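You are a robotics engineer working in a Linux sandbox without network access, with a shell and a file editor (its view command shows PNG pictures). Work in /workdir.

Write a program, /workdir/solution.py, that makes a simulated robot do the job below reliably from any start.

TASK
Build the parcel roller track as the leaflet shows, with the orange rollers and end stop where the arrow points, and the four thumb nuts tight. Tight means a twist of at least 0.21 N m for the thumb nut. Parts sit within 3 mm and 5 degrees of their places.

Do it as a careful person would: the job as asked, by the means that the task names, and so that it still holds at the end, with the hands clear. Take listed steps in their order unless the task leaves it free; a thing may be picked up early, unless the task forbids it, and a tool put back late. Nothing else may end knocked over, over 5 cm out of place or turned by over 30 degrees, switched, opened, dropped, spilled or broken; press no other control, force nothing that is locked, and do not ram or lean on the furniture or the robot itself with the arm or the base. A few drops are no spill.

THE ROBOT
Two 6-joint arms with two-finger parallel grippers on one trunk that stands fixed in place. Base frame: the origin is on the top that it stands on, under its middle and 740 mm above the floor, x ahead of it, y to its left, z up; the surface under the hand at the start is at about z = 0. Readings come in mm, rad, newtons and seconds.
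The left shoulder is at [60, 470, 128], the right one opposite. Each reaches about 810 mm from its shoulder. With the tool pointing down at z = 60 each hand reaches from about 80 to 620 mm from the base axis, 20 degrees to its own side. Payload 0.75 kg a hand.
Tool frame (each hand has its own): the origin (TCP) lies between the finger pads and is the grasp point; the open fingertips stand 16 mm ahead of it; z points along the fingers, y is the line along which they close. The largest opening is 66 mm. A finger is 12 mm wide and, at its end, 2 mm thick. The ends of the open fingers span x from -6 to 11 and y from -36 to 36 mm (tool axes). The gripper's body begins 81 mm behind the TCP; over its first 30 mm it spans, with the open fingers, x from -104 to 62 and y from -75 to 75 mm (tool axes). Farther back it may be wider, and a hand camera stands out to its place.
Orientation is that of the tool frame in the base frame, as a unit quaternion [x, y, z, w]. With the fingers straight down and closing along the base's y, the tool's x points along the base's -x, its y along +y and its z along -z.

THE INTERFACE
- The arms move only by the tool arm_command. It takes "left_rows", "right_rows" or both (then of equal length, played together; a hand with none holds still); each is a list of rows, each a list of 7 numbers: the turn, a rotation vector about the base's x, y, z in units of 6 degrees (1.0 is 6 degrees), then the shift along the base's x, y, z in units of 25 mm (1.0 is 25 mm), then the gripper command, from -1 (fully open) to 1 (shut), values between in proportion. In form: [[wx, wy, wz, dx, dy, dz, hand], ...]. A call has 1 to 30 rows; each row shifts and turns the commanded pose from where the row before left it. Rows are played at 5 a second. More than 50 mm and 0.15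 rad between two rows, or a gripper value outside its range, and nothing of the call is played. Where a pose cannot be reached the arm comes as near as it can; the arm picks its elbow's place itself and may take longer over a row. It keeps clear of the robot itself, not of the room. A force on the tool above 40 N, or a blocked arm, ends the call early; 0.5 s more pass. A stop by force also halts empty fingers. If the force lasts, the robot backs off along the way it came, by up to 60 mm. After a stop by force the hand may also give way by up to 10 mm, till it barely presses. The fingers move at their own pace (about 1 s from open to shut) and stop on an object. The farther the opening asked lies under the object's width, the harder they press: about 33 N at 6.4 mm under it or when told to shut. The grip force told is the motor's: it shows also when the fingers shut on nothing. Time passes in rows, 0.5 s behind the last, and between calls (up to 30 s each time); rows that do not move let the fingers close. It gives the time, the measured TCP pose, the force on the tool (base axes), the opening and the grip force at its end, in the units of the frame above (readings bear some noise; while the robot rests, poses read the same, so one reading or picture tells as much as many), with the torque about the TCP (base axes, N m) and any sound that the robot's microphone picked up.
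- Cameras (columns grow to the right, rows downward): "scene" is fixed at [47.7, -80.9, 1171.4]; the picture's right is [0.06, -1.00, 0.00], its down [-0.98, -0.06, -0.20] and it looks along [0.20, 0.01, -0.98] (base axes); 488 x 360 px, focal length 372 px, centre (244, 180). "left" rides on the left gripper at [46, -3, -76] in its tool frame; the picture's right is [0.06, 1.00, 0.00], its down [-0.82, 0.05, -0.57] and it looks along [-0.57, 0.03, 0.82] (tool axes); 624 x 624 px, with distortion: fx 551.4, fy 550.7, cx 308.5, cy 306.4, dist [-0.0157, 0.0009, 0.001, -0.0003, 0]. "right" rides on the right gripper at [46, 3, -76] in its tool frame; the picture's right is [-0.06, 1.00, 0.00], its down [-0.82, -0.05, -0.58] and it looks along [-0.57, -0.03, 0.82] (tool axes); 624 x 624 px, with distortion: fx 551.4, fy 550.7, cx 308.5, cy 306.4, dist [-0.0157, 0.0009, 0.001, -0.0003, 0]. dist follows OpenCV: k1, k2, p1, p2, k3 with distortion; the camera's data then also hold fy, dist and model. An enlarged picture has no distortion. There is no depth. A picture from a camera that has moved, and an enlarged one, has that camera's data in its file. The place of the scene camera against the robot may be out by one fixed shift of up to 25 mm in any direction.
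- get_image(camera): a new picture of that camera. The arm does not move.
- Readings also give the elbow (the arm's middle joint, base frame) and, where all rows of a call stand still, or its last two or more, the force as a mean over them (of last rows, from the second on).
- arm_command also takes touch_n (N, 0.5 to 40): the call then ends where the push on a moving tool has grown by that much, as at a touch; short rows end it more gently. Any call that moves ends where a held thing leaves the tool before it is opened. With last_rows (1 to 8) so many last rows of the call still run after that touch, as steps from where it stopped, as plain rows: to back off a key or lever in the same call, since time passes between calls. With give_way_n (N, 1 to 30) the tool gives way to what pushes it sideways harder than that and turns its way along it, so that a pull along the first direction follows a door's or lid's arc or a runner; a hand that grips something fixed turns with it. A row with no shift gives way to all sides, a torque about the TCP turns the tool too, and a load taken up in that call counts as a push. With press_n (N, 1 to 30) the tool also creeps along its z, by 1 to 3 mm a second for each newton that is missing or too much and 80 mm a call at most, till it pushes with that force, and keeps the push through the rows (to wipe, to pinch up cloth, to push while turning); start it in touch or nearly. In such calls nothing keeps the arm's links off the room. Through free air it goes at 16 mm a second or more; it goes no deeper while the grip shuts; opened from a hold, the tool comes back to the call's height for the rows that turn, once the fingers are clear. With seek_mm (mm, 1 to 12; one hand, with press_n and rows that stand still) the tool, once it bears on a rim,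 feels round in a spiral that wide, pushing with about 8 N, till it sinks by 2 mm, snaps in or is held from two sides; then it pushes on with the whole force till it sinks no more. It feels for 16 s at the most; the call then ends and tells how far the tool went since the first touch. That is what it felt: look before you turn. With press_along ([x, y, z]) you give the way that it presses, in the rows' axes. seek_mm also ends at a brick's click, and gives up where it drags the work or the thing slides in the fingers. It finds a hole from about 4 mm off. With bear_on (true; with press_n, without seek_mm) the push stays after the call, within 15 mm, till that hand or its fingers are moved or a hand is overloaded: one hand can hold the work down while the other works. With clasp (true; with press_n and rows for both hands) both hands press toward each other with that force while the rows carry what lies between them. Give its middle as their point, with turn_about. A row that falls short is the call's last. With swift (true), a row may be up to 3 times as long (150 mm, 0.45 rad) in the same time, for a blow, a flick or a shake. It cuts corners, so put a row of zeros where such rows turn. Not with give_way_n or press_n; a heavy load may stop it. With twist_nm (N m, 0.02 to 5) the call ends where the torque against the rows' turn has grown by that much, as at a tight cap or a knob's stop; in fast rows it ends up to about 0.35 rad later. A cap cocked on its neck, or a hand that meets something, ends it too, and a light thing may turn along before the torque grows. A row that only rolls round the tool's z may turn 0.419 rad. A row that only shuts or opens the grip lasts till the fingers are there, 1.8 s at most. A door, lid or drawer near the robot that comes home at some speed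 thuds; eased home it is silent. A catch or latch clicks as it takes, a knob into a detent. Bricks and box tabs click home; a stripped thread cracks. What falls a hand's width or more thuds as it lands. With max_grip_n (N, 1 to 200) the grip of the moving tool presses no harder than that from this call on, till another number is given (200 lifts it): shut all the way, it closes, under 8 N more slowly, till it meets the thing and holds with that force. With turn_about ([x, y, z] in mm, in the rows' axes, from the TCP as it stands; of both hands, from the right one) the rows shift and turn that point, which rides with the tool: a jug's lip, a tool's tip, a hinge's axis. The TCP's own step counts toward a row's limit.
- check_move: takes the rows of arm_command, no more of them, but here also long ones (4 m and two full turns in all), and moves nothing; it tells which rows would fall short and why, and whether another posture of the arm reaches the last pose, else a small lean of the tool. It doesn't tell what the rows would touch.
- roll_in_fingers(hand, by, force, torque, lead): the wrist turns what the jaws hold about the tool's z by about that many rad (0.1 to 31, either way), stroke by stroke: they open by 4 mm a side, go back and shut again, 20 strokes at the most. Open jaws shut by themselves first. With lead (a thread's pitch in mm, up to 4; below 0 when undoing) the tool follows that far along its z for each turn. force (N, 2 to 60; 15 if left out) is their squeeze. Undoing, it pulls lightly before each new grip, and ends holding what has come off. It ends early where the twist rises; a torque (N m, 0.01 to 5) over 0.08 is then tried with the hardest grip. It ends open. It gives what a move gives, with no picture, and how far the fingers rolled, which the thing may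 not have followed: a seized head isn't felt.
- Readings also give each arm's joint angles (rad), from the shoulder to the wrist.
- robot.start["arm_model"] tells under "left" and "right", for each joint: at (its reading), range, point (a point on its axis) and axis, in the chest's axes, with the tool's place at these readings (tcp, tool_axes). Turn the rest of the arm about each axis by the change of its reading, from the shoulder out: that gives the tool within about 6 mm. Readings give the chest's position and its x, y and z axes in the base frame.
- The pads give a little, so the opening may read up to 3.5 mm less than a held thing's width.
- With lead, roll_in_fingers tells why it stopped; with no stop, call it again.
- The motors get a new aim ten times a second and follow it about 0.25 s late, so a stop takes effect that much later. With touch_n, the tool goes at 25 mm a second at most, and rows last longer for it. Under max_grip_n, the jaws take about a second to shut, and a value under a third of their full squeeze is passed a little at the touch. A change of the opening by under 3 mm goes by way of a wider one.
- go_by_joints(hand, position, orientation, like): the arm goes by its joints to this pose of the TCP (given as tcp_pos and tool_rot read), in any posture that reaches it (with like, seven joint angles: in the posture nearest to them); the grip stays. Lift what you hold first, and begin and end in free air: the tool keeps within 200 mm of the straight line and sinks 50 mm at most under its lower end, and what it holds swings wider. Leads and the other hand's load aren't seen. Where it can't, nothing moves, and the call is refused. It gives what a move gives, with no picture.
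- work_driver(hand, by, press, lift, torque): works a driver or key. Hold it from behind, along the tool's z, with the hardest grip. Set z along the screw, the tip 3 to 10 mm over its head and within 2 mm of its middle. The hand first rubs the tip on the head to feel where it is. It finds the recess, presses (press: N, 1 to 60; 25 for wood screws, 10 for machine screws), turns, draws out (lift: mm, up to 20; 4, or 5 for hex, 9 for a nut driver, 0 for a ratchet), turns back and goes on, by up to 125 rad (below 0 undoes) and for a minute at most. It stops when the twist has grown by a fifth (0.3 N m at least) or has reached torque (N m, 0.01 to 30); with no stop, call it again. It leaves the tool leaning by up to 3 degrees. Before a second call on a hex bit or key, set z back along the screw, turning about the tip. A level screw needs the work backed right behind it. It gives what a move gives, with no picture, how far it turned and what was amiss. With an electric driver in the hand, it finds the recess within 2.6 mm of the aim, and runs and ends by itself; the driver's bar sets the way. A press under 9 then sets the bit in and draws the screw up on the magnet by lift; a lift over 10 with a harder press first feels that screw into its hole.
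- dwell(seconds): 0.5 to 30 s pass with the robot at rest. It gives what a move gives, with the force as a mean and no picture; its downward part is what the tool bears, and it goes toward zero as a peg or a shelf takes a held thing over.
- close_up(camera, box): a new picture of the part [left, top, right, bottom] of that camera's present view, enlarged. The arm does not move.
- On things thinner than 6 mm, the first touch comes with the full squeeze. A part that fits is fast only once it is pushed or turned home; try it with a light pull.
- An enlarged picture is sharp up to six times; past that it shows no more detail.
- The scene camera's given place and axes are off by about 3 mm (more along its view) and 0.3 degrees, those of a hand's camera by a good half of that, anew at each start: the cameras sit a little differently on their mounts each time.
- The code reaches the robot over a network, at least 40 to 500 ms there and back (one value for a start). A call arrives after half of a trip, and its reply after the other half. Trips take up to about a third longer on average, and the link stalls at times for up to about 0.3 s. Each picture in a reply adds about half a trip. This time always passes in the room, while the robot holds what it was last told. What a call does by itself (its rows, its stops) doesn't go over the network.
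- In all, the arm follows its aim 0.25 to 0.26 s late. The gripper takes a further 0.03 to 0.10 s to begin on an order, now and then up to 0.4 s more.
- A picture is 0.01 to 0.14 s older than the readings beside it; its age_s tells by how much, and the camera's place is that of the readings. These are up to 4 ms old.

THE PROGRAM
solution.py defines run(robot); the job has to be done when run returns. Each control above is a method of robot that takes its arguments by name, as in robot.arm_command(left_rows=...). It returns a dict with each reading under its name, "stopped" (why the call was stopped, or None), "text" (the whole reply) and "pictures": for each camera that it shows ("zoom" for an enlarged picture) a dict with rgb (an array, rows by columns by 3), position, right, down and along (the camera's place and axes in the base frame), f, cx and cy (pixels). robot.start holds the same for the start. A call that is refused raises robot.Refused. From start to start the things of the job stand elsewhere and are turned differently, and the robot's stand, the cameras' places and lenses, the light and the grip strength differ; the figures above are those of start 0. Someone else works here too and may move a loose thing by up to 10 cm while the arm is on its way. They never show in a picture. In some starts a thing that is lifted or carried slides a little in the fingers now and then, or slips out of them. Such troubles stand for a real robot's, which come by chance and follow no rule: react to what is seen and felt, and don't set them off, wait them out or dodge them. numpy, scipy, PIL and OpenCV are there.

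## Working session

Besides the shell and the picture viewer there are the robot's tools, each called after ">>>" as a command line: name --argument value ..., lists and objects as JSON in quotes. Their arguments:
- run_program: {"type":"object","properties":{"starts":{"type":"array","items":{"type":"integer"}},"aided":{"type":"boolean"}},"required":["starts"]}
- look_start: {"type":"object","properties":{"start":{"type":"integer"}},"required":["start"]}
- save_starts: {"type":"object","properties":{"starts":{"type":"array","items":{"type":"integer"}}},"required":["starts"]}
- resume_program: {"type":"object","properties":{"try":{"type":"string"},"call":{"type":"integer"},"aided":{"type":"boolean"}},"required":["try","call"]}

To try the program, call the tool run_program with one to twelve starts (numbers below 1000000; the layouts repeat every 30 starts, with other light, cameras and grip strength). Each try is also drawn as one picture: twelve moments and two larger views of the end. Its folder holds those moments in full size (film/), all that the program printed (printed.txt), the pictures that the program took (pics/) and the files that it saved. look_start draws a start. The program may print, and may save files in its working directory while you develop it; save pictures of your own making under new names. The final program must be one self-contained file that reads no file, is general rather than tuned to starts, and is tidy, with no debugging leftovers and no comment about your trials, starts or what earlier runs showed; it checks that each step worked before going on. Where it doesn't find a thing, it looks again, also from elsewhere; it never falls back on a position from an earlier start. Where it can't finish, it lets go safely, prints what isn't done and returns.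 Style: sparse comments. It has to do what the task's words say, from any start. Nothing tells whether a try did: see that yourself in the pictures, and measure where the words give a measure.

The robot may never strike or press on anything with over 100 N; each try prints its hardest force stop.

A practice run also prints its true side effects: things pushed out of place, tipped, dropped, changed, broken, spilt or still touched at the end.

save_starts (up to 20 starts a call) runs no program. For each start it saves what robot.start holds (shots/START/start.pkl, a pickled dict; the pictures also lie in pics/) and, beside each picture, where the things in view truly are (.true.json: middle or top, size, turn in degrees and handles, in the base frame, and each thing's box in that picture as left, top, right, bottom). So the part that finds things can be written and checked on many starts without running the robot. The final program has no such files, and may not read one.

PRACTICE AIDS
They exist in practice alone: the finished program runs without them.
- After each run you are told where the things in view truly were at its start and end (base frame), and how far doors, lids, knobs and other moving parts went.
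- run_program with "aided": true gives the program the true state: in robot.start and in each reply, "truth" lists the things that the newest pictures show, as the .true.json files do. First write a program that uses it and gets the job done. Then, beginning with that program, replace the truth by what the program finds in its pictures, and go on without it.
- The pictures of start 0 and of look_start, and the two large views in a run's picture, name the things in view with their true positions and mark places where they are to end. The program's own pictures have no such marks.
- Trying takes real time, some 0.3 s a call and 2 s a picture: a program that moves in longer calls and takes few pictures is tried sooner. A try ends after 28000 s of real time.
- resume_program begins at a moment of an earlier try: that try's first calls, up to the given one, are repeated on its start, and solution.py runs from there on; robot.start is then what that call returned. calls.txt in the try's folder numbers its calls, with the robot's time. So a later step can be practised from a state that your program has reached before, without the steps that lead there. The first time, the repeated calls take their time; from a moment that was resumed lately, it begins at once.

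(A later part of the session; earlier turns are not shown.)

```bash
cd /workdir; cat src/d_arm.py src/e_world.py
```

```text
# ---------------------------------------------------------------- the arms

JOINTS = [0, 1, 3, 4, 5, 6]
# What is learnt about an arm, in groups of six: its joints' zeros, its foot, its sag, its camera's mount, and the rest.
ZERO, BASE, SAG, MOUNT, REST = (slice(6 * i, 6 * i + 6) for i in range(5))
ARM_DOUBT = np.r_[.03, .02, .025, .06, .05, .05, 2, 2, 2, .005, .005, .005, 0, .0006, .003, .008, .008, 0,
                  1.5, 1.5, 1.5, .004, .004, .004, .3, .3, .3, .001, .001, .001]
WEIGHTS = np.array([1., .9, .9]) * 9.81e-3


def finger_points():
    z = 16 - np.array([0, 3, 7, 11, 16, 22, 29, 37, 46, 56, 70, 85])
    x0, x1, y0, y1 = (np.interp(-z, -FINGER[:, 0], FINGER[:, i]) for i in range(1, 5))
    return np.vstack([np.c_[x0 + (x1 - x0) * t, side * y, z]
                      for side in (-1, 1) for y, n in ((y0, 3), (y1, 5)) for t in np.linspace(0, 1, n)])


FINGER_POINTS = finger_points()
SPREAD = np.repeat([[0, -.5, 0], [0, .5, 0]], len(FINGER_POINTS) // 2, 0)
PALM_BALLS = np.array([[0, y, -108, 35] for y in (-56, -19, 19, 56)] + [
    [-55, 0, -113, 35], [-96, 0, -113, 37], [46, 0, -80, 19], [0, 0, -155, 48], [0, 0, -205, 50]], float)
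HAND_BALLS = np.vstack([PALM_BALLS] + [[1, side * y, z, r] for side in (-1, 1)
                                       for y, z, r in ((19, 8, 12), (24, -14, 20), (32, -40, 28), (34, -64, 30))])


class Arm:
    def __init__(self, name, start):
        self.name, self.side = name, 1 if name == 'left' else -1
        model = start['arm_model'][name]
        point = np.array(model['point'], float)
        self.shoulder = point[1] + np.round(start['chest position'])
        self.lengths = norm(point[3] - point[1]), norm(point[5] - point[3]), norm(model['tcp'] - point[5])
        self.bend = model['at'][3] - np.arccos(unit(point[3] - point[1]) @ unit(point[5] - point[3]))
        self.sign = np.where([1, 0, 0, 1, 0, 1], np.round(model['axis'][0][2]), 1)
        self.limits = np.array(model['range'])[JOINTS].T + [[.06], [-.06]]
        self.limits[0, [2, 3, 4]] = self.bend + .48, -1.6, .3
        self.limits[1, 3] = 1.6
        self.x = np.zeros(30)
        self.read(start)
        self.mount = inv(self.frames(self.a)[-1]) @ View(name, start['pictures'][name]).given
        self.squeeze, self.held, self.last_seen = -1., None, self.a
        self.drive = Drive(self)

    def read(self, reply):
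        """Joint angles that fit both the joint readings and the finer reading of the TCP."""
        a = np.array(reply[self.name + '_joint angles'])[JOINTS] * self.sign
        F = self.frames(a)
        T = pose(reply[self.name + '_tcp_pos'], Rotation.from_quat(reply[self.name + '_tool_rot']).as_matrix())
        w = 1 / np.array([.1, .1, .1, .001, .001, .001])
        J = inv(adjoint(F[-1])) @ self.twists(F) * w[:, None]
        self.a = a + np.linalg.solve(J.T @ J + np.eye(6) / .0007 ** 2, J.T @ (w * log6(inv(F[-1]) @ T)))
        self.width = reply[self.name + '_grip_width']
        self.twist = -np.array(reply[self.name + '_moment']) @ T[:3, 2]

    def frames(self, a):
        """The frames after the six joints, and the tool's, as the robot reckons them."""
        a = np.moveaxis(np.asarray(a), -1, 0)
        steps = [turn('y', a[1] + self.bend), shift(z=self.lengths[0]) @ turn('y', a[2] - self.bend),
                 shift(z=self.lengths[1]) @ turn('z', a[3]), turn('y', a[4]), turn('z', a[5]), shift(z=self.lengths[2])]
        F = [pose(self.shoulder) @ turn('z', a[0])]
        for step in steps:
            F.append(F[-1] @ step)
        return F

    def twists(self, F):
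        axes = np.array([T[:3, i] for T, i in zip(F, (2, 1, 1, 2, 1, 2))])
        return np.c_[np.cross([T[:3, 3] for T in F[:6]], axes), axes].T

    def wrist(self, T):
        return T[..., :3, 3] - self.lengths[2] * T[..., :3, 2]

    def within_reach(self, T):
        """T, drawn towards the shoulder if it would stretch the arm too far."""
        w = self.wrist(T) - self.shoulder
        reach = max(.955 * sum(self.lengths[:2]), norm(self.wrist(self.tool()) - self.shoulder))
        return pose(unit(w) * min(0, reach - norm(w))) @ T

    def angles(self, T):
        upper, fore, _ = self.lengths
        w = self.wrist(T) - self.shoulder
        swing = np.arctan2(w[..., 1], w[..., 0])
        elbow = np.arccos(np.clip(((w * w).sum(-1) - upper ** 2 - fore ** 2) / (2 * upper * fore), -1, np.cos(.36)))
        lean = np.arctan2(norm(w[..., :2]), w[..., 2]) - np.arctan2(fore * np.sin(elbow), upper + fore * np.cos(elbow))
        M = turn('y', -lean - elbow) @ turn('z', -swing) @ T
        return np.stack([swing, lean - self.bend, elbow + self.bend, np.arctan2(M[..., 1, 2], M[..., 0, 2]),
                         np.arccos(np.clip(M[..., 2, 2], -1, 1)), np.arctan2(M[..., 2, 1], -M[..., 2, 0])], -1)

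    def loads(self, a):
        """Roughly, gravity's torque on each joint."""
        F = self.frames(a)
        p = [T[..., :3, 3] for T in F]
        masses = np.stack([(p[1] + p[2]) / 2, (p[2] + p[3]) / 2, .6 * p[3] + .4 * p[6]], -2)
        torque = []
        for i, (axis, first) in enumerate(zip((2, 1, 1, 2, 1, 2), (0, 0, 1, 2, 2, 2))):
            r = WEIGHTS[first:] @ (masses[..., first:, :] - p[i][..., None, :])
            torque.append(r[..., 0] * F[i][..., 1, axis] - r[..., 1] * F[i][..., 0, axis])
        return np.stack(torque, -1)

    def base(self):
        return pose(self.shoulder) @ exp6(self.x[BASE]) @ pose(-self.shoulder)

    def true_frames(self, a):
        B = self.base()
        F = [B @ T for T in self.frames(a + self.x[ZERO] + self.x[SAG] * self.loads(a))]
        return F[:-1] + [F[-1] @ exp6(self.x[REST])]

    def tool(self, a=None):
        """Where the tool truly is at these readings."""
        return self.true_frames(self.a if a is None else a)[-1]

    def solve(self, T):
        """The readings at which the tool is truly at T."""
        a = self.angles(inv(self.base()) @ T @ inv(exp6(self.x[REST]))) - self.x[ZERO]
        return a - self.x[SAG] * self.loads(a)

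    def aside(self, swing, radius, height):
        """A posture with the hand high up, swung out to the arm's own side."""
        return self.angles(pose(self.shoulder * [1, 1, 0]) @ turn('z', self.side * swing) @ shift(radius, 0, height) @ DOWN)

    def room(self, a):
        """How far the joints are from their limits."""
        return np.minimum(a - self.limits[0], self.limits[1] - a).min(-1)

    def bodies(self, a=None):
        F = self.true_frames(self.a if a is None else a)
        fingers = [(FINGERS[s], F[6] @ shift(y=s * self.width / 2)) for s in FINGERS]
        return fingers + [(PALM, F[6]), (LINK, F[1]), (LINK, F[2]), (FOOT, pose(self.shoulder * [1, 1, 0]))]

    def balls(self, a):
        """Centres and radii of balls that cover the arm down to the palm."""
        F = self.true_frames(a)
        along = np.outer([0, 75, 150, 225], [0, 0, 1])
        centres = np.concatenate([apply(F[6], PALM_BALLS[:, :3]), apply(F[2], along), apply(F[1], along[3:])], -2)
        return centres, np.r_[PALM_BALLS[:, 3], 66, 46, 46, 46, 46]


# For each joint: its sag for each N m of load, and how far it trails through friction at no load and for each N m.
DROOP = np.array([0, 2.55, 2.15, 10, 3.2, 0]) / 1000
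FRICTION = np.array([[2.5, 3.2, 7.3, 2.3, 2.9, 2.7], [0, 1.45, 0, 5, 5, 0]]) / 1000


class Drive:
    """A Kalman filter over where an arm's command stands, a drifting offset of each joint, and each joint's friction."""

    def __init__(self, arm):
        self.arm, self.offset, self.scale = arm, np.zeros(6), np.ones(6)
        self.P = np.diag(np.r_[np.zeros(6), np.full(6, .002), np.full(6, .25)] ** 2)
        self.resume()

    def friction(self, a):
        return FRICTION[0] + FRICTION[1] * abs(self.arm.loads(a))

    def aim(self, a, sliding):
        """The command that brings joints which slide that way to a."""
        return self.arm.frames(a - DROOP * self.arm.loads(a) - self.offset + self.scale * self.friction(a) * sliding)[-1]

    def jacobian(self):
        F = self.arm.frames(self.arm.a)
        return inv(adjoint(F[-1]) @ block_diag(F[-1][:3, :3].T, np.eye(3))) @ self.arm.twists(F)

    def resume(self):
        """After a stop, the command is one that holds the arm where it is."""
        self.command = self.aim(self.arm.a, 0)
        A = self.jacobian() * self.friction(self.arm.a) * .7
        self.P[:6] = self.P[:, :6] = 0
        self.P[:6, :6] = A @ A.T

    def learn(self, start, goal, sliding):
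        a, friction, way = self.arm.a, self.friction(goal), norm(goal - start)
        size, keep = np.sqrt(friction / .003), np.exp(-way / .15 - .05)
        error = np.clip(a - goal, -.02, .02) + (1 - keep) * self.offset
        self.offset *= keep
        self.P[6:12] *= keep
        self.P[:, 6:12] *= keep
        self.P[6:12, 6:12] += np.diag((1 - keep ** 2) * (.0023 * size) ** 2)
        k = (abs(sliding) == 1) & (((a - start) * sliding > .001) | (abs(goal - start) > .003))
        H = np.c_[inv(self.jacobian()), np.eye(6), -np.diag(friction * sliding)][k]
        gain = self.P @ H.T @ inv(H @ self.P @ H.T + np.diag((.002 * size[k]) ** 2))
        x = gain @ error[k]
        self.P -= gain @ H @ self.P
        self.command = pose(x[:3]) @ self.command @ exp6(np.r_[0, 0, 0, x[3:6]])
        self.offset, self.scale = self.offset + x[6:12], np.clip(self.scale + x[12:], .4, 2)


# ---------------------------------------------------------------- what is known

# Guesses at how a part has slid in the fingers: the slide, how far to look round it, and how much better it has to fit.
SLIDES = [(np.eye(4), .3, 0), (np.eye(4), 1.5, .03)] + [
    (shift(x, 0, z) @ turn('y', p), amount, handicap)
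    for xs, zs, ps, amount, handicap in [((0, 2, -2), (0,), (0, .016, -.016, .035, -.035), .6, .06),
                                         ((0, 7, -7), (0, 5), (0, .06, -.06, .14, -.14, .24, -.24), 2.5, .14),
                                         ((14, -14, 21, -21, 28, -28, 36, -36), (0,), (0,), 2.5, .14)]
    for p in ps for z in zs for x in xs]


def doubt(across, height, tilt, yaw):
    return np.array([across, across, height, tilt, tilt, yaw], float)


def agreement(J, ends, matched):
    """The share of edge points that match: along the part, across it or at its ends, whichever is worst."""
    w = unit(J[:, :3])[:, [0, 1, 0]] ** 2
    w[:, 2] *= ends
    return ((matched @ w + 3 * matched.mean()) / (w.sum(0) + 3)).min()


def key_points(kind):
    """The points of a part that have to meet the studs or the notches."""
    x = {'rail': STUD_X, 'bar': STUD_X, 'stop': STUD_Y, 'steel': STUD_Y, 'orange': STUD_Y}.get(kind, 0)
    return np.array([[-x, 0, 0], [x, 0, 0], [0, 0, 15 * (kind not in ROLLERS)]], float)


class Part:
    """A part, with its pose in its holder's frame: the table's (None), the bed's or a hand's."""

    def __init__(self, kind, index):
        self.kind, self.shape, self.index = kind, SHAPES[kind], index
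        self.T, self.holder, self.lost = np.eye(4), None, True
        self.goal = self.seat = self.rack = None
        self.racked = self.found = self.askew = False

    def off_seat(self):
        X = key_points(self.kind)
        return norm(apply(self.T, X) - apply(self.seat, X)).max()


class World:
    """A Kalman filter over the errors of arms and cameras and the poses of all parts, fed with edges in pictures."""

    def __init__(self, start):
        self.arms = {name: Arm(name, start) for name in ('left', 'right')}
        for i, arm in enumerate(self.arms.values()):
            arm.index = 6 + 30 * i + np.arange(30)
        self.scene = np.zeros(6)
        kinds = [kind for kind, count in COUNT.items() for _ in range(count)]
        self.parts = [Part(kind, 66 + 6 * i + np.arange(6)) for i, kind in enumerate(kinds)]
        self.bed, self.whites = self.parts[0], {}
        self.leaflets, self.ruled_out, self.shunned = [], [], []
        self.forget()

    def forget(self):
        """Keeps the estimates, but doubts them as much as at first."""
        self.P = np.diag(np.r_[doubt(15, 15, .006, .006), ARM_DOUBT, ARM_DOUBT, np.zeros(6 * len(self.parts))] ** 2)
        for p in self.known():
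            self.lay(p, p.T)

    def of(self, *kinds):
        return [p for p in self.parts if p.kind in kinds]

    def refit(self, views):
        """Fits the same pictures anew, now that the errors are known well enough for the filter to be linear."""
        self.forget()
        prior = np.diag(self.P).copy()
        x = np.concatenate([self.scene] + [np.r_[a.x[:REST.start], np.zeros(6)] for a in self.arms.values()])
        for view in views:
            self.advance(view)
            self.observe(view, limit=3)
        self.nudge(self.P[:, :len(x)] @ (-x / np.maximum(prior[:len(x)], 1e-12)))

    def lose(self, part):
        """Notes that a part is not where it was thought to be."""
        self.ruled_out.append((part.kind, self.where(part)[:2, 3]))
        part.lost = True

    def other(self, arm):
        return self.arms['right' if arm.name == 'left' else 'left']

    def put(self, part, T, holder, sigma):
        """Sets a part's pose in the base frame afresh."""
        part.holder, part.lost, part.racked = holder, False, False
        part.T = inv(self.frame(holder)[0]) @ T
        self.P[part.index] = self.P[:, part.index] = 0
        self.blur(part, sigma)

    def blur(self, part, sigma, axes=None):
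        """Adds doubt to a part's pose, along the axes of the base or of another thing."""
        R = self.where(axes)[:3, :3].T @ self.where(part)[:3, :3]
        A = block_diag(R.T, R.T) * sigma
        if part.kind in ROLLERS + ROUND:
            A[3 if part.kind in ROLLERS else 5] = 0
        self.P[np.ix_(part.index, part.index)] += A @ A.T

    def loosen(self, part, amount):
        """A held part may have slid along the pads, and turned on them."""
        self.blur(part, amount * np.array([1, .15, 1, .004, .015, .004]), part.holder)

    def built(self):
        return [p for p in self.parts if p is self.bed or p.goal is not None]

    def jostle(self):
        """The bed may have slid a little, and the parts on it within their play."""
        self.blur(self.bed, doubt(.7, 0, 0, .003))
        for p in self.parts:
            if p.goal is not None and p.kind != 'nut':
                play = 1. if p.kind in ROLLERS else .6
                self.put(p, self.where(self.bed) @ p.seat, self.bed, doubt(play, .3, .3 / p.shape.size, play / p.shape.size))

    def frame(self, thing, postures=None):
        """A thing's pose, and how it moves with the filter's state."""
        G = np.zeros((6, len(self.P)))
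        if thing is None:
            return np.eye(4), G
        if isinstance(thing, Part):
            T, G = self.frame(thing.holder, postures)
            T = T @ thing.T
            G[:, thing.index] = adjoint(T)
            return T, G
        a = postures[thing.name] if postures else thing.a
        F = thing.true_frames(a)
        J, i = thing.twists(F), thing.index
        G[:, i[ZERO]], G[:, i[SAG]] = J, J * thing.loads(a)
        G[:, i[BASE]], G[:, i[REST]] = adjoint(pose(thing.shoulder)), adjoint(F[-1])
        return F[-1], G

    def where(self, thing, postures=None):
        if isinstance(thing, Part):
            return self.where(thing.holder, postures) @ thing.T
        return np.eye(4) if thing is None else thing.tool(postures[thing.name] if postures else None)

    def lowest(self, part):
        return apply(self.where(part), part.shape.skin)[:, 2].min()

    def camera(self, view):
        if view.camera == 'scene':
            G = np.zeros((6, len(self.P)))
            G[:, :6] = adjoint(view.given)
            return view.given @ exp6(self.scene), G
        arm = self.arms[view.camera]
        T, G = self.frame(arm, view.postures)
        T = T @ arm.mount @ exp6(arm.x[MOUNT])
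        G[:, arm.index[MOUNT]] = adjoint(T)
        return T, G

    def fixtures(self):
        for p in self.parts:
            if p.racked:
                p.rack = flat(*p.T[:2, 3], 0, yaw_of(p.T))
        return [(RACK, p.rack) for p in self.parts if p.rack is not None] + [(MAST, np.eye(4))]

    def bodies(self, parts, postures=None):
        arms = [b for name, arm in self.arms.items() for b in arm.bodies(postures[name] if postures else None)]
        return [(p.shape, self.where(p, postures)) for p in parts] + self.fixtures() + arms

    def known(self):
        return [p for p in self.parts if not p.lost]

    def accept(self, view):
        """Notes the arms' postures for a new picture, and balances its colours."""
        if view.camera in self.arms:
            arm = self.arms[view.camera]
            a = arm.angles(view.given @ inv(arm.mount))
            arm.a = arm.a + wrap(a - arm.a)
        view.postures = {name: arm.a for name, arm in self.arms.items()}
        self.advance(view)
        self.whites[view.camera] = view.balance(self.camera(view)[0], self.bodies(self.known()), self.whites.get(view.camera))
        return view

    def advance(self, view):
        """What the arm model leaves unexplained changes as the arm moves."""
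        for name, arm in self.arms.items():
            i, keep = arm.index[REST], np.exp(-norm(view.postures[name] - arm.last_seen) / .5 - .02)
            arm.x[REST] *= keep
            self.P[i] *= keep
            self.P[:, i] *= keep
            self.P[i, i] += (1 - keep ** 2) * ARM_DOUBT[REST] ** 2
            arm.last_seen = view.postures[name]

    def save(self):
        return self.P.copy(), self.scene.copy(), [a.x.copy() for a in self.arms.values()], [p.T for p in self.parts]

    def restore(self, saved):
        self.P, self.scene = saved[0].copy(), saved[1].copy()
        for arm, x in zip(self.arms.values(), saved[2]):
            arm.x = x.copy()
        for part, T in zip(self.parts, saved[3]):
            part.T = T

    def nudge(self, dx):
        self.scene += dx[:6]
        for arm in self.arms.values():
            arm.x += dx[arm.index]
        for part in self.parts:
            part.T = part.T @ exp6(dx[part.index])

    def rate(self, views, part):
        """The share of a part's edges that fit these pictures, and how many there are."""
        n, share = np.array([self.observe(view, [part], learn=False).get(part, (0, 0)) for view in views]).T
        return np.sqrt(n) @ share / max(np.sqrt(n).sum(), 1), n.sum()

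    def acquire(self, views, part, place, nudges, least, enough=.8):
        """Fits a part from several first guesses, made by place(nudge), and keeps the best one if it fits well enough."""
        before, state = self.save(), (part.holder, part.lost, part.racked)
        best = least, None
        for nudge in nudges:
            place(nudge)
            for view in views:
                self.observe(view, [part])
            share, n = self.rate(views, part)
            if share > best[0] and n >= 20 and self.lowest(part) > -4:
                best = share, self.save()
            self.restore(before)
            if share > enough and best[1]:
                break
        if best[1]:
            self.restore(best[1])
        else:
            part.holder, part.lost, part.racked = state
        return bool(best[1])

    def acquire_lying(self, view, part, T, least=.66):
        steps = (0, 0), (8, 0), (-8, 0), (0, 7), (0, -7), (18, 0), (-18, 0), (8, 7), (8, -7), (-8, 7), (-8, -7), (34, 0), (-34, 0)
        nudges = [shift(*d) for d in steps[:1 if part.kind in ROUND else None]]
        T = flat(*T[:3, 3], yaw_of(T))
        return self.acquire([view], part, lambda D: self.lay(part, T @ D), nudges, least)

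    def track(self, views, part):
        """Fits a held part, trying first small slides, then large ones; gives the share of its edges that fit."""
        before = self.save()
        best, fitted = .3, before
        for D, amount, handicap in SLIDES:
            if best > .76 - 1.5 * handicap:
                break
            part.T = D @ part.T
            self.loosen(part, amount)
            for view in views:
                self.observe(view, [part])
            share, n = self.rate(views, part)
            share -= handicap * (.8 + 80 / max(n, 1))
            if share > best and n >= 20:
                best, fitted = share, self.save()
            self.restore(before)
        self.restore(fitted)
        return self.rate(views, part)[0]

    def turn_faces(self, view, nut):
        """Turns a nut so that its twelve faces run along the edges round its top."""
        x = np.arange(-18, 18, .2)
        image, _ = view.from_above(inv(self.where(nut)) @ self.camera(view)[0], x, x, nut.shape.hi[2])
        dx, dy = np.gradient(cv2.GaussianBlur(image, (0, 0), 1.5), axis=(0, 1))
        slope = (dx + 1j * dy)[abs(np.hypot(x[:, None], x) - 13.6) < .9]
        nut.T = nut.T @ turn('z', np.angle((abs(slope) * np.exp(12j * np.angle(slope))).sum()) / 12)

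    def lay(self, part, T):
        racked = part.kind in ROLLERS and T[2, 3] > 17
        height = RACK_HEIGHT if racked else 10 * (part.kind in ROLLERS)
        self.put(part, flat(*T[:2, 3], height, yaw_of(T)), None, doubt(40, .3 if racked else .05, .04 / part.shape.size, .1))
        part.racked = racked

    def aim(self, view, reach=90):
        """Turns a hand camera that is still far off until the parts lie about where it shows them."""
        Tc, G = self.camera(view)
        parts = self.known()
        bodies = self.bodies(parts, view.postures)
        S = view.samples(Tc, bodies, range(len(parts)), 10)
        if len(S['u']) < 60:
            return
        rolls = DEG * np.arange(-6, 6.1, 2)
        sets = [dict(S, u=view.c + (S['u'] - view.c) @ turn('z', r)[:2, :2]) for r in rolls]
        sets = [{name: a[view.within(s['u'])] for name, a in s.items()} for s in sets]
        _, i, d = view.best_shift(sets, reach)
        # The shift tells where the middle of the parts lies in the picture, the roll how they are turned.
        centre = view.rays(S['u'].mean(0)[None])[0]
        z = S['z'].mean()
        seen = self.frame(parts[np.bincount(S['body']).argmax()], view.postures)[1]
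        D = inv(adjoint(Tc)) @ (seen - G)
        H = np.array([[1 / z, 0, -centre[0] / z, 0, 1, 0], [0, 1 / z, -centre[1] / z, -1, 0, 0], [0, 0, 0, 0, 0, 1]]) @ D
        gain = self.P @ H.T @ inv(H @ self.P @ H.T + np.diag([.008, .008, .025]) ** 2)
        self.nudge(gain @ np.r_[d / view.f, -rolls[i]])

    def observe(self, view, only=None, limit=6., learn=True):
        """Fits the parts to a picture. Gives for each part how many edge points should show and the share that do."""
        parts = self.known()
        Tc, Gc = self.camera(view)
        bodies = self.bodies(parts, view.postures)
        S = view.samples(Tc, bodies, [i for i, p in enumerate(parts) if only is None or p in only])
        counts = np.bincount(S['body'], minlength=len(parts))
        used = np.flatnonzero(counts >= 6)
        if not len(used):
            return {}
        S = {name: a[counts[S['body']] >= 6] for name, a in S.items()}
        rows = [np.flatnonzero(S['body'] == i) for i in used]
        Z = [inv(Tc) @ bodies[i][1] for i in used]
        pad = np.eye(7, 6)
        D = np.vstack([pad @ inv(adjoint(bodies[i][1])) @ (self.frame(parts[i], view.postures)[1] - Gc) for i in used])
        shake = np.vstack([pad @ inv(adjoint(z)) for z in Z]) * doubt(.1, .1, .0003, .0003)
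        scale = view.f[0] / S['z']
        # Each part has seven unknowns: its pose, and by how much glare and blur make it look wider.
        slack = np.concatenate([(.05 + .2 / scale[k].mean()) * np.r_[doubt(1, 1, *[1 / parts[i].shape.size] * 2), 1.3]
                                for i, k in zip(used, rows)])
        C = D @ self.P @ D.T + shake @ shake.T + np.diag(slack ** 2)
        fine = np.maximum(.6, np.array([p.shape.rough for p in parts])[S['body']] * scale)
        ends = (abs(S['X'][:, 0]) > 135) & (S['inner'] != GREY) & (S['inner'] != STEEL)
        y, u, J = np.zeros(len(C)), S['u'].copy(), np.zeros((len(scale), 7))
        J[:, 6] = scale * (S['inner'] != S['outer']) * (S['inner'] != HOLE)
        body, valid = np.searchsorted(used, S['body']), np.ones(len(used))
        for stage in range(7):
            spread = np.zeros(len(u))
            for b, k in enumerate(rows):
                own = slice(7 * b, 7 * b + 7)
                M = Z[b] @ exp6(y[own][:6])
                Xc = apply(M, S['X'][k])
                u[k] = view.pixels(Xc) + S['n'][k] * J[k, 6:] * y[own][6]
                g = S['n'][k] * view.f / Xc[:, 2:]
                g = np.c_[g, -(g * Xc[:, :2]).sum(1) / Xc[:, 2]] @ M[:3, :3]
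                J[k, :6] = np.c_[g, np.cross(S['X'][k], g)]
                spread[k] = np.sqrt(((J[k] @ C[own, own]) * J[k]).sum(1))
            if stage == 0:
                reach = np.clip(3 * spread + 2, 0, np.minimum(limit * scale + 2, 36))
                tracked = np.array([np.median(spread[k] / scale[k]) < 2 for k in rows])
            else:
                reach = .6 * reach
            final = (reach < 5 * fine).all() or stage == 6
            reach = np.maximum(reach, 4 * fine)
            offset, fit = view.match(S, u, reach)
            step = np.zeros(len(C))
            for tight in .6, .4, .25, .18, .18, .18:
                r = offset - (J * step.reshape(-1, 7)[body]).sum(1)
                matched = (fit > 0) & (abs(r) < 1.5 * fine)
                if final and tight < .2:
                    share = np.array([agreement(J[k], ends[k], matched[k]) for k in rows])
                    valid = (share > .4) | tracked & np.array([matched[k].mean() > .5 for k in rows])
                w = valid[body] * fit / (1 + (r / (tight * reach)) ** 2) ** 2 * .25 / fine ** 2
                A = block_diag(*[(J[k].T * w[k]) @ J[k] for k in rows])
                pull = np.concatenate([(J[k].T * w[k]) @ offset[k] for k in rows]) + A @ y
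                keep = inv(np.eye(len(C)) + A @ C)
                step = C @ keep @ pull - y
            y += step
            if final:
                break
        if learn:
            PD = self.P @ D.T
            self.nudge(PD @ keep @ pull)
            self.P -= PD @ keep @ A @ PD.T
            self.P = (self.P + self.P.T) / 2
        view.fit = S, u, r, fit
        return {parts[i]: (len(k), s) for i, k, s in zip(used, rows, share)}
```

```bash
cd /workdir; cat src/f_find.py; cat src/h_rig.py
```

```text
# ---------------------------------------------------------------- finding parts

AREA = (20, 690), (-560, 660)
CELL = 1.5


def mean_share(result):
    return sum(n * s for n, s in result.values()) / (sum(n for n, _ in result.values()) + 30)


def ringed(name, x, y, gap, weight=1.):
    """A patch of a map that counts for a part, with a border that counts against it."""
    return [(name, -x, x, -y, y, weight),
            (name, -x, x, y + gap, y + gap + 5, -.35 * weight), (name, -x, x, -y - gap - 5, -y - gap, -.35 * weight),
            (name, x + gap, x + gap + 5, -y, y, -.15 * weight), (name, -x - gap - 5, -x - gap, -y, y, -.15 * weight)]


def mirrored(name, x0, x1, y0, y1, weight):
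    return [(name, x0, x1, y0, y1, weight / 2), (name, -x1, -x0, -y1, -y0, weight / 2)]


# For each kind: the turns to try, in degrees, and the patches (map, x from, x to, y from, y to, weight) that make its score.
TEMPLATES = {
    'bed': (range(0, 360, 4), [('red', -105, 50, -7, 7, .5), ('red', 55, 80, -16, 16, .3), ('red', 80, 104, -4, 4, .2),
                               ('red', -105, 45, 15, 30, -.5), ('red', -105, 45, -30, -15, -.5)]),
    'rail': (range(0, 180, 2), ringed('blue', 153, 6, 7)),
    'bar': (range(0, 180, 2), ringed('yellow', 153, 5, 6)),
    'stop': (range(0, 180, 5), mirrored('red', 34, 72, -6, 6, .7) + [('black', -26, 26, -9, 9, .3), ('red', -24, 24, -6, 6, -.7)]
             + mirrored('red', 34, 72, 13, 19, -.5)),
    'orange': (range(0, 180, 5), ringed('orange', 44, 7, 10)),
    'steel': (range(0, 180, 5), ringed('shiny', 44, 8, 10) + mirrored('cap', 45, 51, -6, 6, .6)),
    'nut': ([0], ringed('brass', 10, 10, 7)),
    'spacer': ([0], ringed('dark', 6, 6, 7, 1.2)),
}
# A map's material, and two heights at which a part's footprint shows that material from any side.
FOOTPRINTS = {'red': (RED, 10, 10), 'blue': (BLUE, 4, 22), 'yellow': (YELLOW, 4, 15), 'black': (BLACK, 10, 22),
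              'orange': (ORANGE, 22, 22), 'brass': (BRASS, 4, 15), 'dark': (BLACK, 4, 10), 'wood': (WOOD, 4, 4)}


class Plan:
    """A picture as maps of materials, seen from above."""

    def __init__(self, view, Tc, area=AREA):
        self.xs, self.ys = (np.arange(lo, hi, CELL) for lo, hi in area)
        self.view, self.Tc, self.layers, self.maps = view, Tc, {}, {}

    def layer(self, z):
        if z not in self.layers:
            image, covered = self.view.from_above(self.Tc, self.xs, self.ys, z)
            self.layers[z] = traits(image), covered
        return self.layers[z]

    def material(self, m, z):
        seen, covered = self.layer(z)
        return likeness(seen, m, (.07, .07, .06)) * covered

    def map(self, name):
        if name in FOOTPRINTS and name not in self.maps:
            m, low, high = FOOTPRINTS[name]
            self.maps[name] = np.minimum(self.material(m, low), self.material(m, high))
        elif name not in self.maps:
            (red, blue, level), covered = self.layer(22)
            plain = np.exp(-(np.maximum(red, 0) / .16) ** 2 - (np.minimum(blue, 0) / .2) ** 2) * (red > -.3) * covered
            window = np.ones((7, 7), np.uint8)
            high, low = cv2.dilate(level, window), cv2.erode(level, window)
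            self.maps['shiny'] = plain * np.clip(((high - low) / (high + .1) - .1) / .2, 0, 1) * (level > .25)
            self.maps['cap'] = np.clip((cv2.morphologyEx(level, cv2.MORPH_CLOSE, window) / (level + .1) - 1), 0, 1) * covered
        return np.float32(self.maps[name])

    def at(self, name, X):
        i, j = (np.clip(((v - axis[0]) / CELL).round().astype(int), 0, len(axis) - 1) for v, axis in zip(X.T, (self.xs, self.ys)))
        return self.map(name)[i, j]

    def proposals(self, kind, least=.3, most=14):
        """Likely poses on the table, the best first."""
        turns, patches = TEMPLATES[kind]
        seeds = np.argwhere(cv2.blur(self.map('black' if kind == 'stop' else patches[0][0]), (7, 7)) > .3)
        seeds = seeds[seeds.sum(1) % 2 == 0] if len(seeds) > 8000 else seeds
        if not len(seeds):
            return []
        best, angle = np.zeros(len(seeds)), np.zeros(len(seeds))
        for degrees in turns:
            R = turn('z', degrees * DEG)[:2, :2]
            p = seeds @ R
            reach = np.array([max(abs(v) for q in patches for v in q[i:i + 2]) for i in (1, 3)]) / CELL + 3
            origin = np.floor(p.min(0) - reach)
            size = (p.max(0) + reach - origin).astype(int) + 1
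            M = np.c_[R[::-1, ::-1], (R @ origin)[::-1]]
            i, j = (p - origin).round().astype(int).T
            sums, score = {}, 0
            for name, *box, weight in patches:
                if name not in sums:
                    sums[name] = cv2.integral(cv2.warpAffine(self.map(name), M, tuple(size[::-1]),
                                                             flags=cv2.WARP_INVERSE_MAP), sdepth=cv2.CV_32F)
                x0, x1, y0, y1 = np.round(np.array(box) / CELL).astype(int) + [0, 1, 0, 1]
                s = sums[name]
                score += weight * (s[i + x1, j + y1] - s[i + x0, j + y1] - s[i + x1, j + y0] + s[i + x0, j + y0]) / (x1 - x0) / (y1 - y0)
            angle[score > best] = degrees * DEG
            best = np.maximum(best, score)
        X, found = np.c_[self.xs[seeds[:, 0]], self.ys[seeds[:, 1]]], []
        while best.max() > least and len(found) < most:
            k = best.argmax()
            found.append((flat(*X[k], 0, angle[k]), best[k]))
            d = abs((X - X[k]) @ found[-1][0][:2, :2])
            best[(d < [.25 * SHAPES[kind].size + 9, 13]).all(1)] = 0
        return found


def discover(world, view, area=AREA, kinds=COUNT):
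    """Looks in a picture for the parts that are missing; gives those that it finds."""
    plan, found = Plan(view, world.camera(view)[0], area), []
    beside = [[x, y, 0] for x in range(-40, 41, 10) for y in (-20, -17, 17, 20)]
    for kind in kinds:
        missing = [p for p in world.of(kind) if p.lost]
        for T, score in plan.proposals(kind) if missing else ():
            racked = kind in ROLLERS and plan.at('wood', apply(T, beside)[:, :2]).mean() > .3
            T = T @ shift(z=RACK_HEIGHT if racked else 10 * (kind in ROLLERS))
            skin = apply(T, SHAPES[kind].skin)
            inside = [apply(inv(world.where(p)), skin) for p in world.known()]
            if any(((X > p.shape.lo - 3) & (X < p.shape.hi + 3)).all(1).mean() > .1 for X, p in zip(inside, world.known())):
                continue
            if score < .5 or any(k == kind and norm(X - T[:2, 3]) < 10 for k, X in world.ruled_out):
                continue
            part = min(missing, key=lambda p: norm(p.T[:2, 3] - T[:2, 3]))
            if not world.acquire_lying(view, part, T):
                if score < .8 or kind in ROLLERS + ROUND and not racked:
                    continue
                world.lay(part, T)
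            part.found = True
            found.append(part)
            missing.remove(part)
            if not missing:
                break
    return found


class Silhouettes:
    """Tells for points in space how many pictures show a beam's colour there, less how many show something bright."""

    def __init__(self, world, views, part):
        self.views, self.half, material = [], part.shape.hi[0], BEAMS[part.kind]
        self.axis = np.array([0, 0, SECTIONS[part.kind][-1][2] / 2])
        bodies = [(p.shape, world.where(p)) for p in world.known() if p is not part] + [(LEAFLET, T) for T in world.leaflets]
        for view in views:
            Tc, seen = world.camera(view)[0], traits(view.image)
            colour, other = likeness(seen, material, (.07, .07, .06)), np.zeros(view.image.shape[:2], np.uint8)
            u = np.argwhere(colour > .3)[:, ::-1]
            other[u[:, 1], u[:, 0]] = np.isin(cast(Tc[:3, 3], view.rays(u) @ Tc[:3, :3].T, bodies)[1], (material, BRASS, ROBOT))
            votes = colour - 1 + np.maximum(colour, likeness(seen, ROBOT))
            self.views.append((view, inv(Tc), votes * (1 - cv2.dilate(other, np.ones((5, 5))))))

    def votes(self, X, heights=(0,)):
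        total = 0
        for view, M, votes in self.views:
            Xc = apply(M, X + np.outer(heights, [0, 0, 1])[:, None])
            u = view.pixels(Xc)
            i = np.clip(u.round(), 0, view.size - 1).astype(int)
            total = total + (votes[i[..., 1], i[..., 0]] * (view.within(u) & (Xc[..., 2] > 20))).min(0)
        return total

    def slide(self, middle, along, step=2., thickness=10.):
        """The shift of a beam along its own line that gets most votes, at its top and bottom alike, and their mean."""
        n = int(self.half / step)
        x = step * np.arange(-2 * n, 2 * n + 1)
        votes = self.votes(middle + np.outer(x, along), (-thickness / 2, thickness / 2))
        score = np.convolve(votes, np.ones(2 * n + 1), 'valid') / (2 * n + 1)
        k = np.argmax(score - .25 * abs(x[n:-n]) / (2 * self.half))
        return x[n + k], score[k]

    def line(self, near):
        """A pose, right but for its roll, of the beam somewhere round a spot; None if nothing like it shows."""
        spans = np.clip(near[:2, None] + [-350, 350], *np.array(AREA).T[..., None] + [[[-60], [0]], [[0], [0]]])
        X = np.stack(np.meshgrid(*[np.arange(*s, 5.) for s in spans], np.arange(4., 125, 5)), -1).reshape(-1, 3)
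        votes = self.votes(X) - X[:, 2] / 500
        X = X[votes > max(.5, .7 * votes.max())]
        pairs = X[np.random.default_rng(0).integers(len(X), size=(400, 2))] if len(X) > 20 else ()
        lines = [(*self.slide((a + b) / 2, unit(b - a), 6), (a + b) / 2, unit(b - a)) for a, b in pairs if norm((b - a)[:2]) > 40]
        if not lines:
            return None
        x, score, middle, along = max(lines, key=lambda line: line[1] - line[2][2] / 500)
        for _ in range(3):
            t = (X - middle) @ along
            own = X[(abs(t - x) < self.half) & (norm(X - middle - np.outer(t, along)) < 24)]
            if len(own) < 10:
                return None
            middle, along = own.mean(0), np.linalg.eigh(np.cov(own.T))[1][:, 2]
            x, score = self.slide(middle, along)
        T = flat(*middle + x * along, np.arctan2(along[1], along[0])) @ turn('y', -np.arcsin(along[2]))
        return T if score > .25 else None


def fit_beam(world, views, part, T, axis):
    """Fits a beam that lies along the x axis of T, any side up."""
    def place(guess):
        world.put(part, guess, None, np.zeros(6))
        part.T = shift(z=max(0, -world.lowest(part))) @ part.T
        world.blur(part, np.array([4, 3, 3, .15, 4 / part.shape.size, 4 / part.shape.size]), part)

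    rolls = turn('x', PI / 4 * np.array([0, 2, 1, -1, -2, 4, 3, -3][:4 if part.kind == 'bar' else 8]))
    if world.acquire(views, part, place, [shift(z=z) @ T @ roll @ pose(-axis) for z in (0, -6, -12) for roll in rolls], .4, 1):
        part.lost = not world.acquire(views, part, place, [shift(z=z) @ part.T for z in (0, -2, 2)], .48, 1)
    return not part.lost


def coverage(world, view, spot):
    """How much of the table round a spot a picture shows."""
    X, Tc = spot + [[x, y, 0] for x in range(-80, 81, 40) for y in range(-80, 81, 40)], world.camera(view)[0]
    hidden = cast(Tc[:3, 3], X - Tc[:3, 3], world.bodies([]))[2] >= 0
    return (view.within(view.pixels(apply(inv(Tc), X))) & ~hidden).mean()


def find_bed(world, view):
    """Finds the bed again, with all that is built on it, after it has been shifted."""
    bed, parts, T = world.bed, world.known(), world.bed.T
    Tc, yaws, sets = world.camera(view)[0], DEG * np.arange(-30, 31, 2.5), []
    for yaw in yaws:
        bed.T = T @ turn('z', yaw)
        sets.append(view.samples(Tc, world.bodies(parts), [parts.index(p) for p in world.built()], 10))
    _, i, d = view.best_shift(sets, 130 * view.f[0] / Tc[2, 3])
    middle = T[:3, 3] + [0, 0, 25]
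    ray = view.rays(view.pixels(apply(inv(Tc), middle))[None] + d)[0] @ Tc[:3, :3].T
    world.lay(bed, flat(*Tc[:3, 3] + ray * (middle[2] - Tc[2, 3]) / ray[2], yaw_of(T) + yaws[i]))
    for _ in range(2):
        result = world.observe(view, world.built())
    return mean_share(result) > .5


def find_leaflets(world, view):
    """The leaflet's foot is the first long line behind the bed. Those of the jobs next door stand in line with it."""
    racks = [T[1, 3] for shape, T in world.fixtures() if shape is RACK] + [world.bed.T[1, 3] + y for y in (-350, 350)]
    middle = (min(racks) + max(racks)) / 2
    xs = np.arange(apply(world.bed.T, world.bed.shape.skin)[:, 0].max() + 35, AREA[0][1])
    level = cv2.GaussianBlur(view.from_above(world.camera(view)[0], xs, middle + np.arange(-190., 190), 0)[0].mean(2), (0, 0), .6)
    line = np.median(abs(level[2:] - level[:-2]), 1)
    X = np.vstack([apply(p.T, p.shape.skin) for p in world.known()])
    line[xs[1:-1] < X[abs(X[:, 1] - middle) < 190, 0].max()] = 0
    world.leaflets = [shift(xs[np.argmax(line > .5 * line.max())] - 2, middle + y) @ turn('y', .58) for y in (-790, 0, 790)]


# ---------------------------------------------------------------- moving and looking

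def pace(amount):
    """Shares of a way that takes this many rows at full speed, with a gentle start and end."""
    n = 1
    while np.minimum(np.minimum(np.arange(n) + 1, n - np.arange(n)) / 2.5, 1).sum() < amount:
        n += 1
    speed = np.minimum(np.minimum(np.arange(n) + 1, n - np.arange(n)), 2.5)
    return speed.cumsum() / speed.sum()


def rows_needed(poses, speed):
    steps = np.array([log6(inv(a) @ b) for a, b in zip(poses, poses[1:])])
    return len(steps) * max(norm(steps[:, :3]).max() / speed, norm(steps[:, 3:]).max() / .115)


class Rig:
    def __init__(self, robot):
        self.robot, self.world = robot, World(robot.start)
        self.arms = list(self.world.arms.values())
        self.lenses = {name: View(name, picture) for name, picture in robot.start['pictures'].items()}

    def call(self, control, **arguments):
        try:
            return getattr(self.robot, control)(**arguments)
        except self.robot.Refused as refusal:
            raise Trouble('%s was refused: %s' % (control, refusal))

    def send(self, arm, rows, **options):
        for i in range(0, len(rows), 30):
            part = [[*map(float, row), arm.squeeze] for row in rows[i:i + 30]]
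            try:
                reply = self.call('arm_command', **{arm.name + '_rows': part}, **options)
            except Trouble:
                arm.drive.resume()
                raise
            for each in self.arms:
                each.read(reply)
            if reply['stopped'] or 'press_n' in options:
                arm.drive.resume()
            if reply['stopped'] and options:
                break
            if reply['stopped']:
                raise Trouble('the %s arm %s' % (arm.name, reply['stopped']))
        return reply

    def play(self, arm, path, touching=False):
        """Leads the arm through postures, allowing for its joints' friction and sag."""
        drive, start = arm.drive, arm.a
        rows, sliding = [], np.zeros(6)
        for last, a in zip([start, *path], path):
            sliding = np.clip(sliding + (a - last) / .001, -1, 1)
            T = drive.aim(a, sliding)
            rows.append(np.r_[log6(T @ inv(drive.command))[3:] / (6 * DEG), (T - drive.command)[:3, 3] / 25])
            drive.command = T
        self.send(arm, rows)
        error = log6(inv(arm.tool(path[-1])) @ arm.tool())
        if norm(error[:3]) > 25 or norm(error[3:]) > .12:
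            drive.resume()
            raise Trouble('the %s arm fell short' % arm.name)
        if not touching:
            drive.learn(start, path[-1], sliding)

    def swing(self, arm, goal):
        t = pace(rows_needed(arm.frames(np.linspace(arm.a, goal, 16))[-1], 38))
        self.play(arm, arm.a + t[:, None] * (goal - arm.a))

    def travel(self, arm, goal):
        try:
            route = Space(self.world, arm).route(goal)
        except Trouble:
            if self.world.other(arm).held:
                raise
            self.make_way(self.world.other(arm))
            route = Space(self.world, arm).route(goal)
        for a in route:
            if abs(a - arm.a).max() > .02:
                self.swing(arm, a)

    def make_way(self, arm):
        for a in Space(self.world, arm).route(arm.aside(.15, 250, 240)):
            self.swing(arm, a)

    def glide(self, arm, T, speed=12., touching=False):
        """Takes the tool straight to the true pose T."""
        now = arm.tool()
        self.trace(arm, between(now, T, pace(rows_needed([now, T], speed))), touching)

    def stir(self, arm, T, radius):
        """Takes the tool slowly to T, in spirals round its way."""
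        t = np.linspace(0, 1, 61)[1:]
        aside = radius * np.sin(2 * PI * t)[:, None] * np.c_[np.cos(42 * t), np.sin(42 * t)]
        self.trace(arm, np.array([shift(*d) for d in aside]) @ between(arm.tool(), T, t), True)

    def trace(self, arm, poses, touching):
        path = arm.a + wrap(arm.solve(poses) - arm.a)
        if arm.room(path).min() < min(-.05, arm.room(arm.a)):
            raise Trouble('the %s arm cannot reach' % arm.name)
        self.play(arm, path, touching)

    def miss(self, arm, T, points):
        """How far points of the tool are from where T has them; height counts for less."""
        return norm((apply(arm.tool(), points) - apply(T, points)) * [1, 1, .35]).max()

    def settle(self, arm, T, points, tolerance, tries=8):
        for _ in range(tries):
            self.glide(arm, T)
            if self.miss(arm, T, points) < tolerance:
                break

    def roll(self, arm, by, step=.4, **options):
        """Turns the hand about its own axis; tells whether a rising twist stopped it."""
        n, drive = int(abs(by) / step) + 1, arm.drive
        drive.command = drive.command @ turn('z', by)
        reply = self.send(arm, [np.r_[drive.command[:3, 2] * by / n / (6 * DEG), 0, 0, 0]] * n, **options)
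        return 'torque' in (reply['stopped'] or '')

    def rise(self, arm, height, back=0., speed=15., touching=False):
        """Takes the tool up, and back along the fingers, as well as the joints allow."""
        now = arm.tool()
        T = arm.within_reach(shift(z=height) @ now @ shift(z=-back))
        path = arm.a + wrap(arm.solve(between(now, T, pace(rows_needed([now, T], speed)))) - arm.a)
        self.play(arm, np.clip(path, np.minimum(arm.limits[0] - .04, arm.a), np.maximum(arm.limits[1] + .04, arm.a)), touching)

    def grip(self, arm, width):
        arm.squeeze = float(np.clip(1 - width / 33, -1, 1))
        self.send(arm, np.zeros((1, 6)))

    def picture(self, camera, box=None):
        if box is None:
            return self.call('get_image', camera=camera)['pictures'][camera]
        return self.call('close_up', camera=camera, box=[int(v) for v in box])['pictures']['zoom']

    def shoot(self, camera, box=None):
        return View(camera, self.picture(camera, box))

    def eye(self, arm, a=None):
        return arm.tool(a) @ arm.mount @ exp6(arm.x[MOUNT])

    def frame_round(self, arm, X):
        """The box of the arm's camera that holds these points, or None if that is about all of it."""
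        lens = self.lenses[arm.name]
        u = lens.pixels(apply(inv(self.eye(arm)), X))
        side = max(np.ptp(u, axis=0).max(), lens.size[0] / 4)
        corner = np.clip((u.min(0) + u.max(0) - side) / 2, 0, lens.size - side)
        return np.r_[corner, corner + side] if side < .8 * lens.size.min() else None

    def overview(self):
        """The scene camera's view of the table, enlarged piece by piece."""
        lens = self.lenses['scene']
        u = np.clip(lens.pixels(apply(inv(lens.given), [[x, y, 0] for x in (50, 650) for y in (-500, 620)])), 0, lens.size)
        size = -(-lens.size // 3)
        lo, hi = u.min(0), u.max(0)
        xs, ys = (np.linspace(lo[i], hi[i] - size[i], int((hi[i] - lo[i]) / (size[i] - 3)) + 1).astype(int) for i in (0, 1))
        tiles = [self.picture('scene', (x, y, x + size[0], y + size[1])) for x in xs for y in ys]
        return self.world.accept(stitch(self.picture('scene'), tiles))

    def look(self, arm):
        return self.world.accept(self.shoot(arm.name))

    def look_together(self, arm, points):
        """Pictures from the other arm's camera and from the arm's own."""
        watcher, before = self.world.other(arm), arm.a
        second, own = self.shoot(watcher.name, self.frame_round(watcher, points)), self.look(arm)
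        arm.a = (before + arm.a) / 2
        self.world.accept(second)
        arm.a = own.postures[arm.name]
        return second, own

    def post_watcher(self, arm, part):
        """Brings the other arm's camera to where it sees the held part across the holding arm's line of sight."""
        world, watcher = self.world, self.world.other(arm)
        X = apply(world.where(part), part.shape.skin[::len(part.shape.skin) // 25 + 1])
        target, space = X.mean(0), Space(world, watcher)
        A = space.viewpoints(target, (320, 420, 520) if part.shape.size > 100 else (280, 360, 460), 45)
        if min(space.clearance(watcher.a, watcher.width)) > 25 and unit(target - self.eye(watcher)[:3, 3]) @ self.eye(watcher)[:3, 2] > .96:
            A = np.vstack([A, watcher.a])
        if not len(A):
            return
        eyes = self.eye(watcher, A)[:, :3, 3]
        cost = 3 * (unit(target - eyes) @ unit(target - self.eye(arm)[:3, 3])) ** 2 + norm(target - eyes) / 300
        cost += .25 * abs(A - watcher.a).max(1) + .6 * (A != watcher.a).any(1)
        bodies = [(part.shape, world.where(part))] + arm.bodies()
        best = np.argsort(cost)[:60]
        hidden = np.array([(cast(eyes[k], unit(X - eyes[k]), bodies)[2] > 0).mean() for k in best])
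        for k in best[np.argsort(cost[best] + 4 * hidden)][:4]:
            try:
                route = space.route(A[k])
            except Trouble:
                continue
            for a in route:
                if abs(a - watcher.a).max() > .02:
                    self.swing(watcher, a)
            return
```

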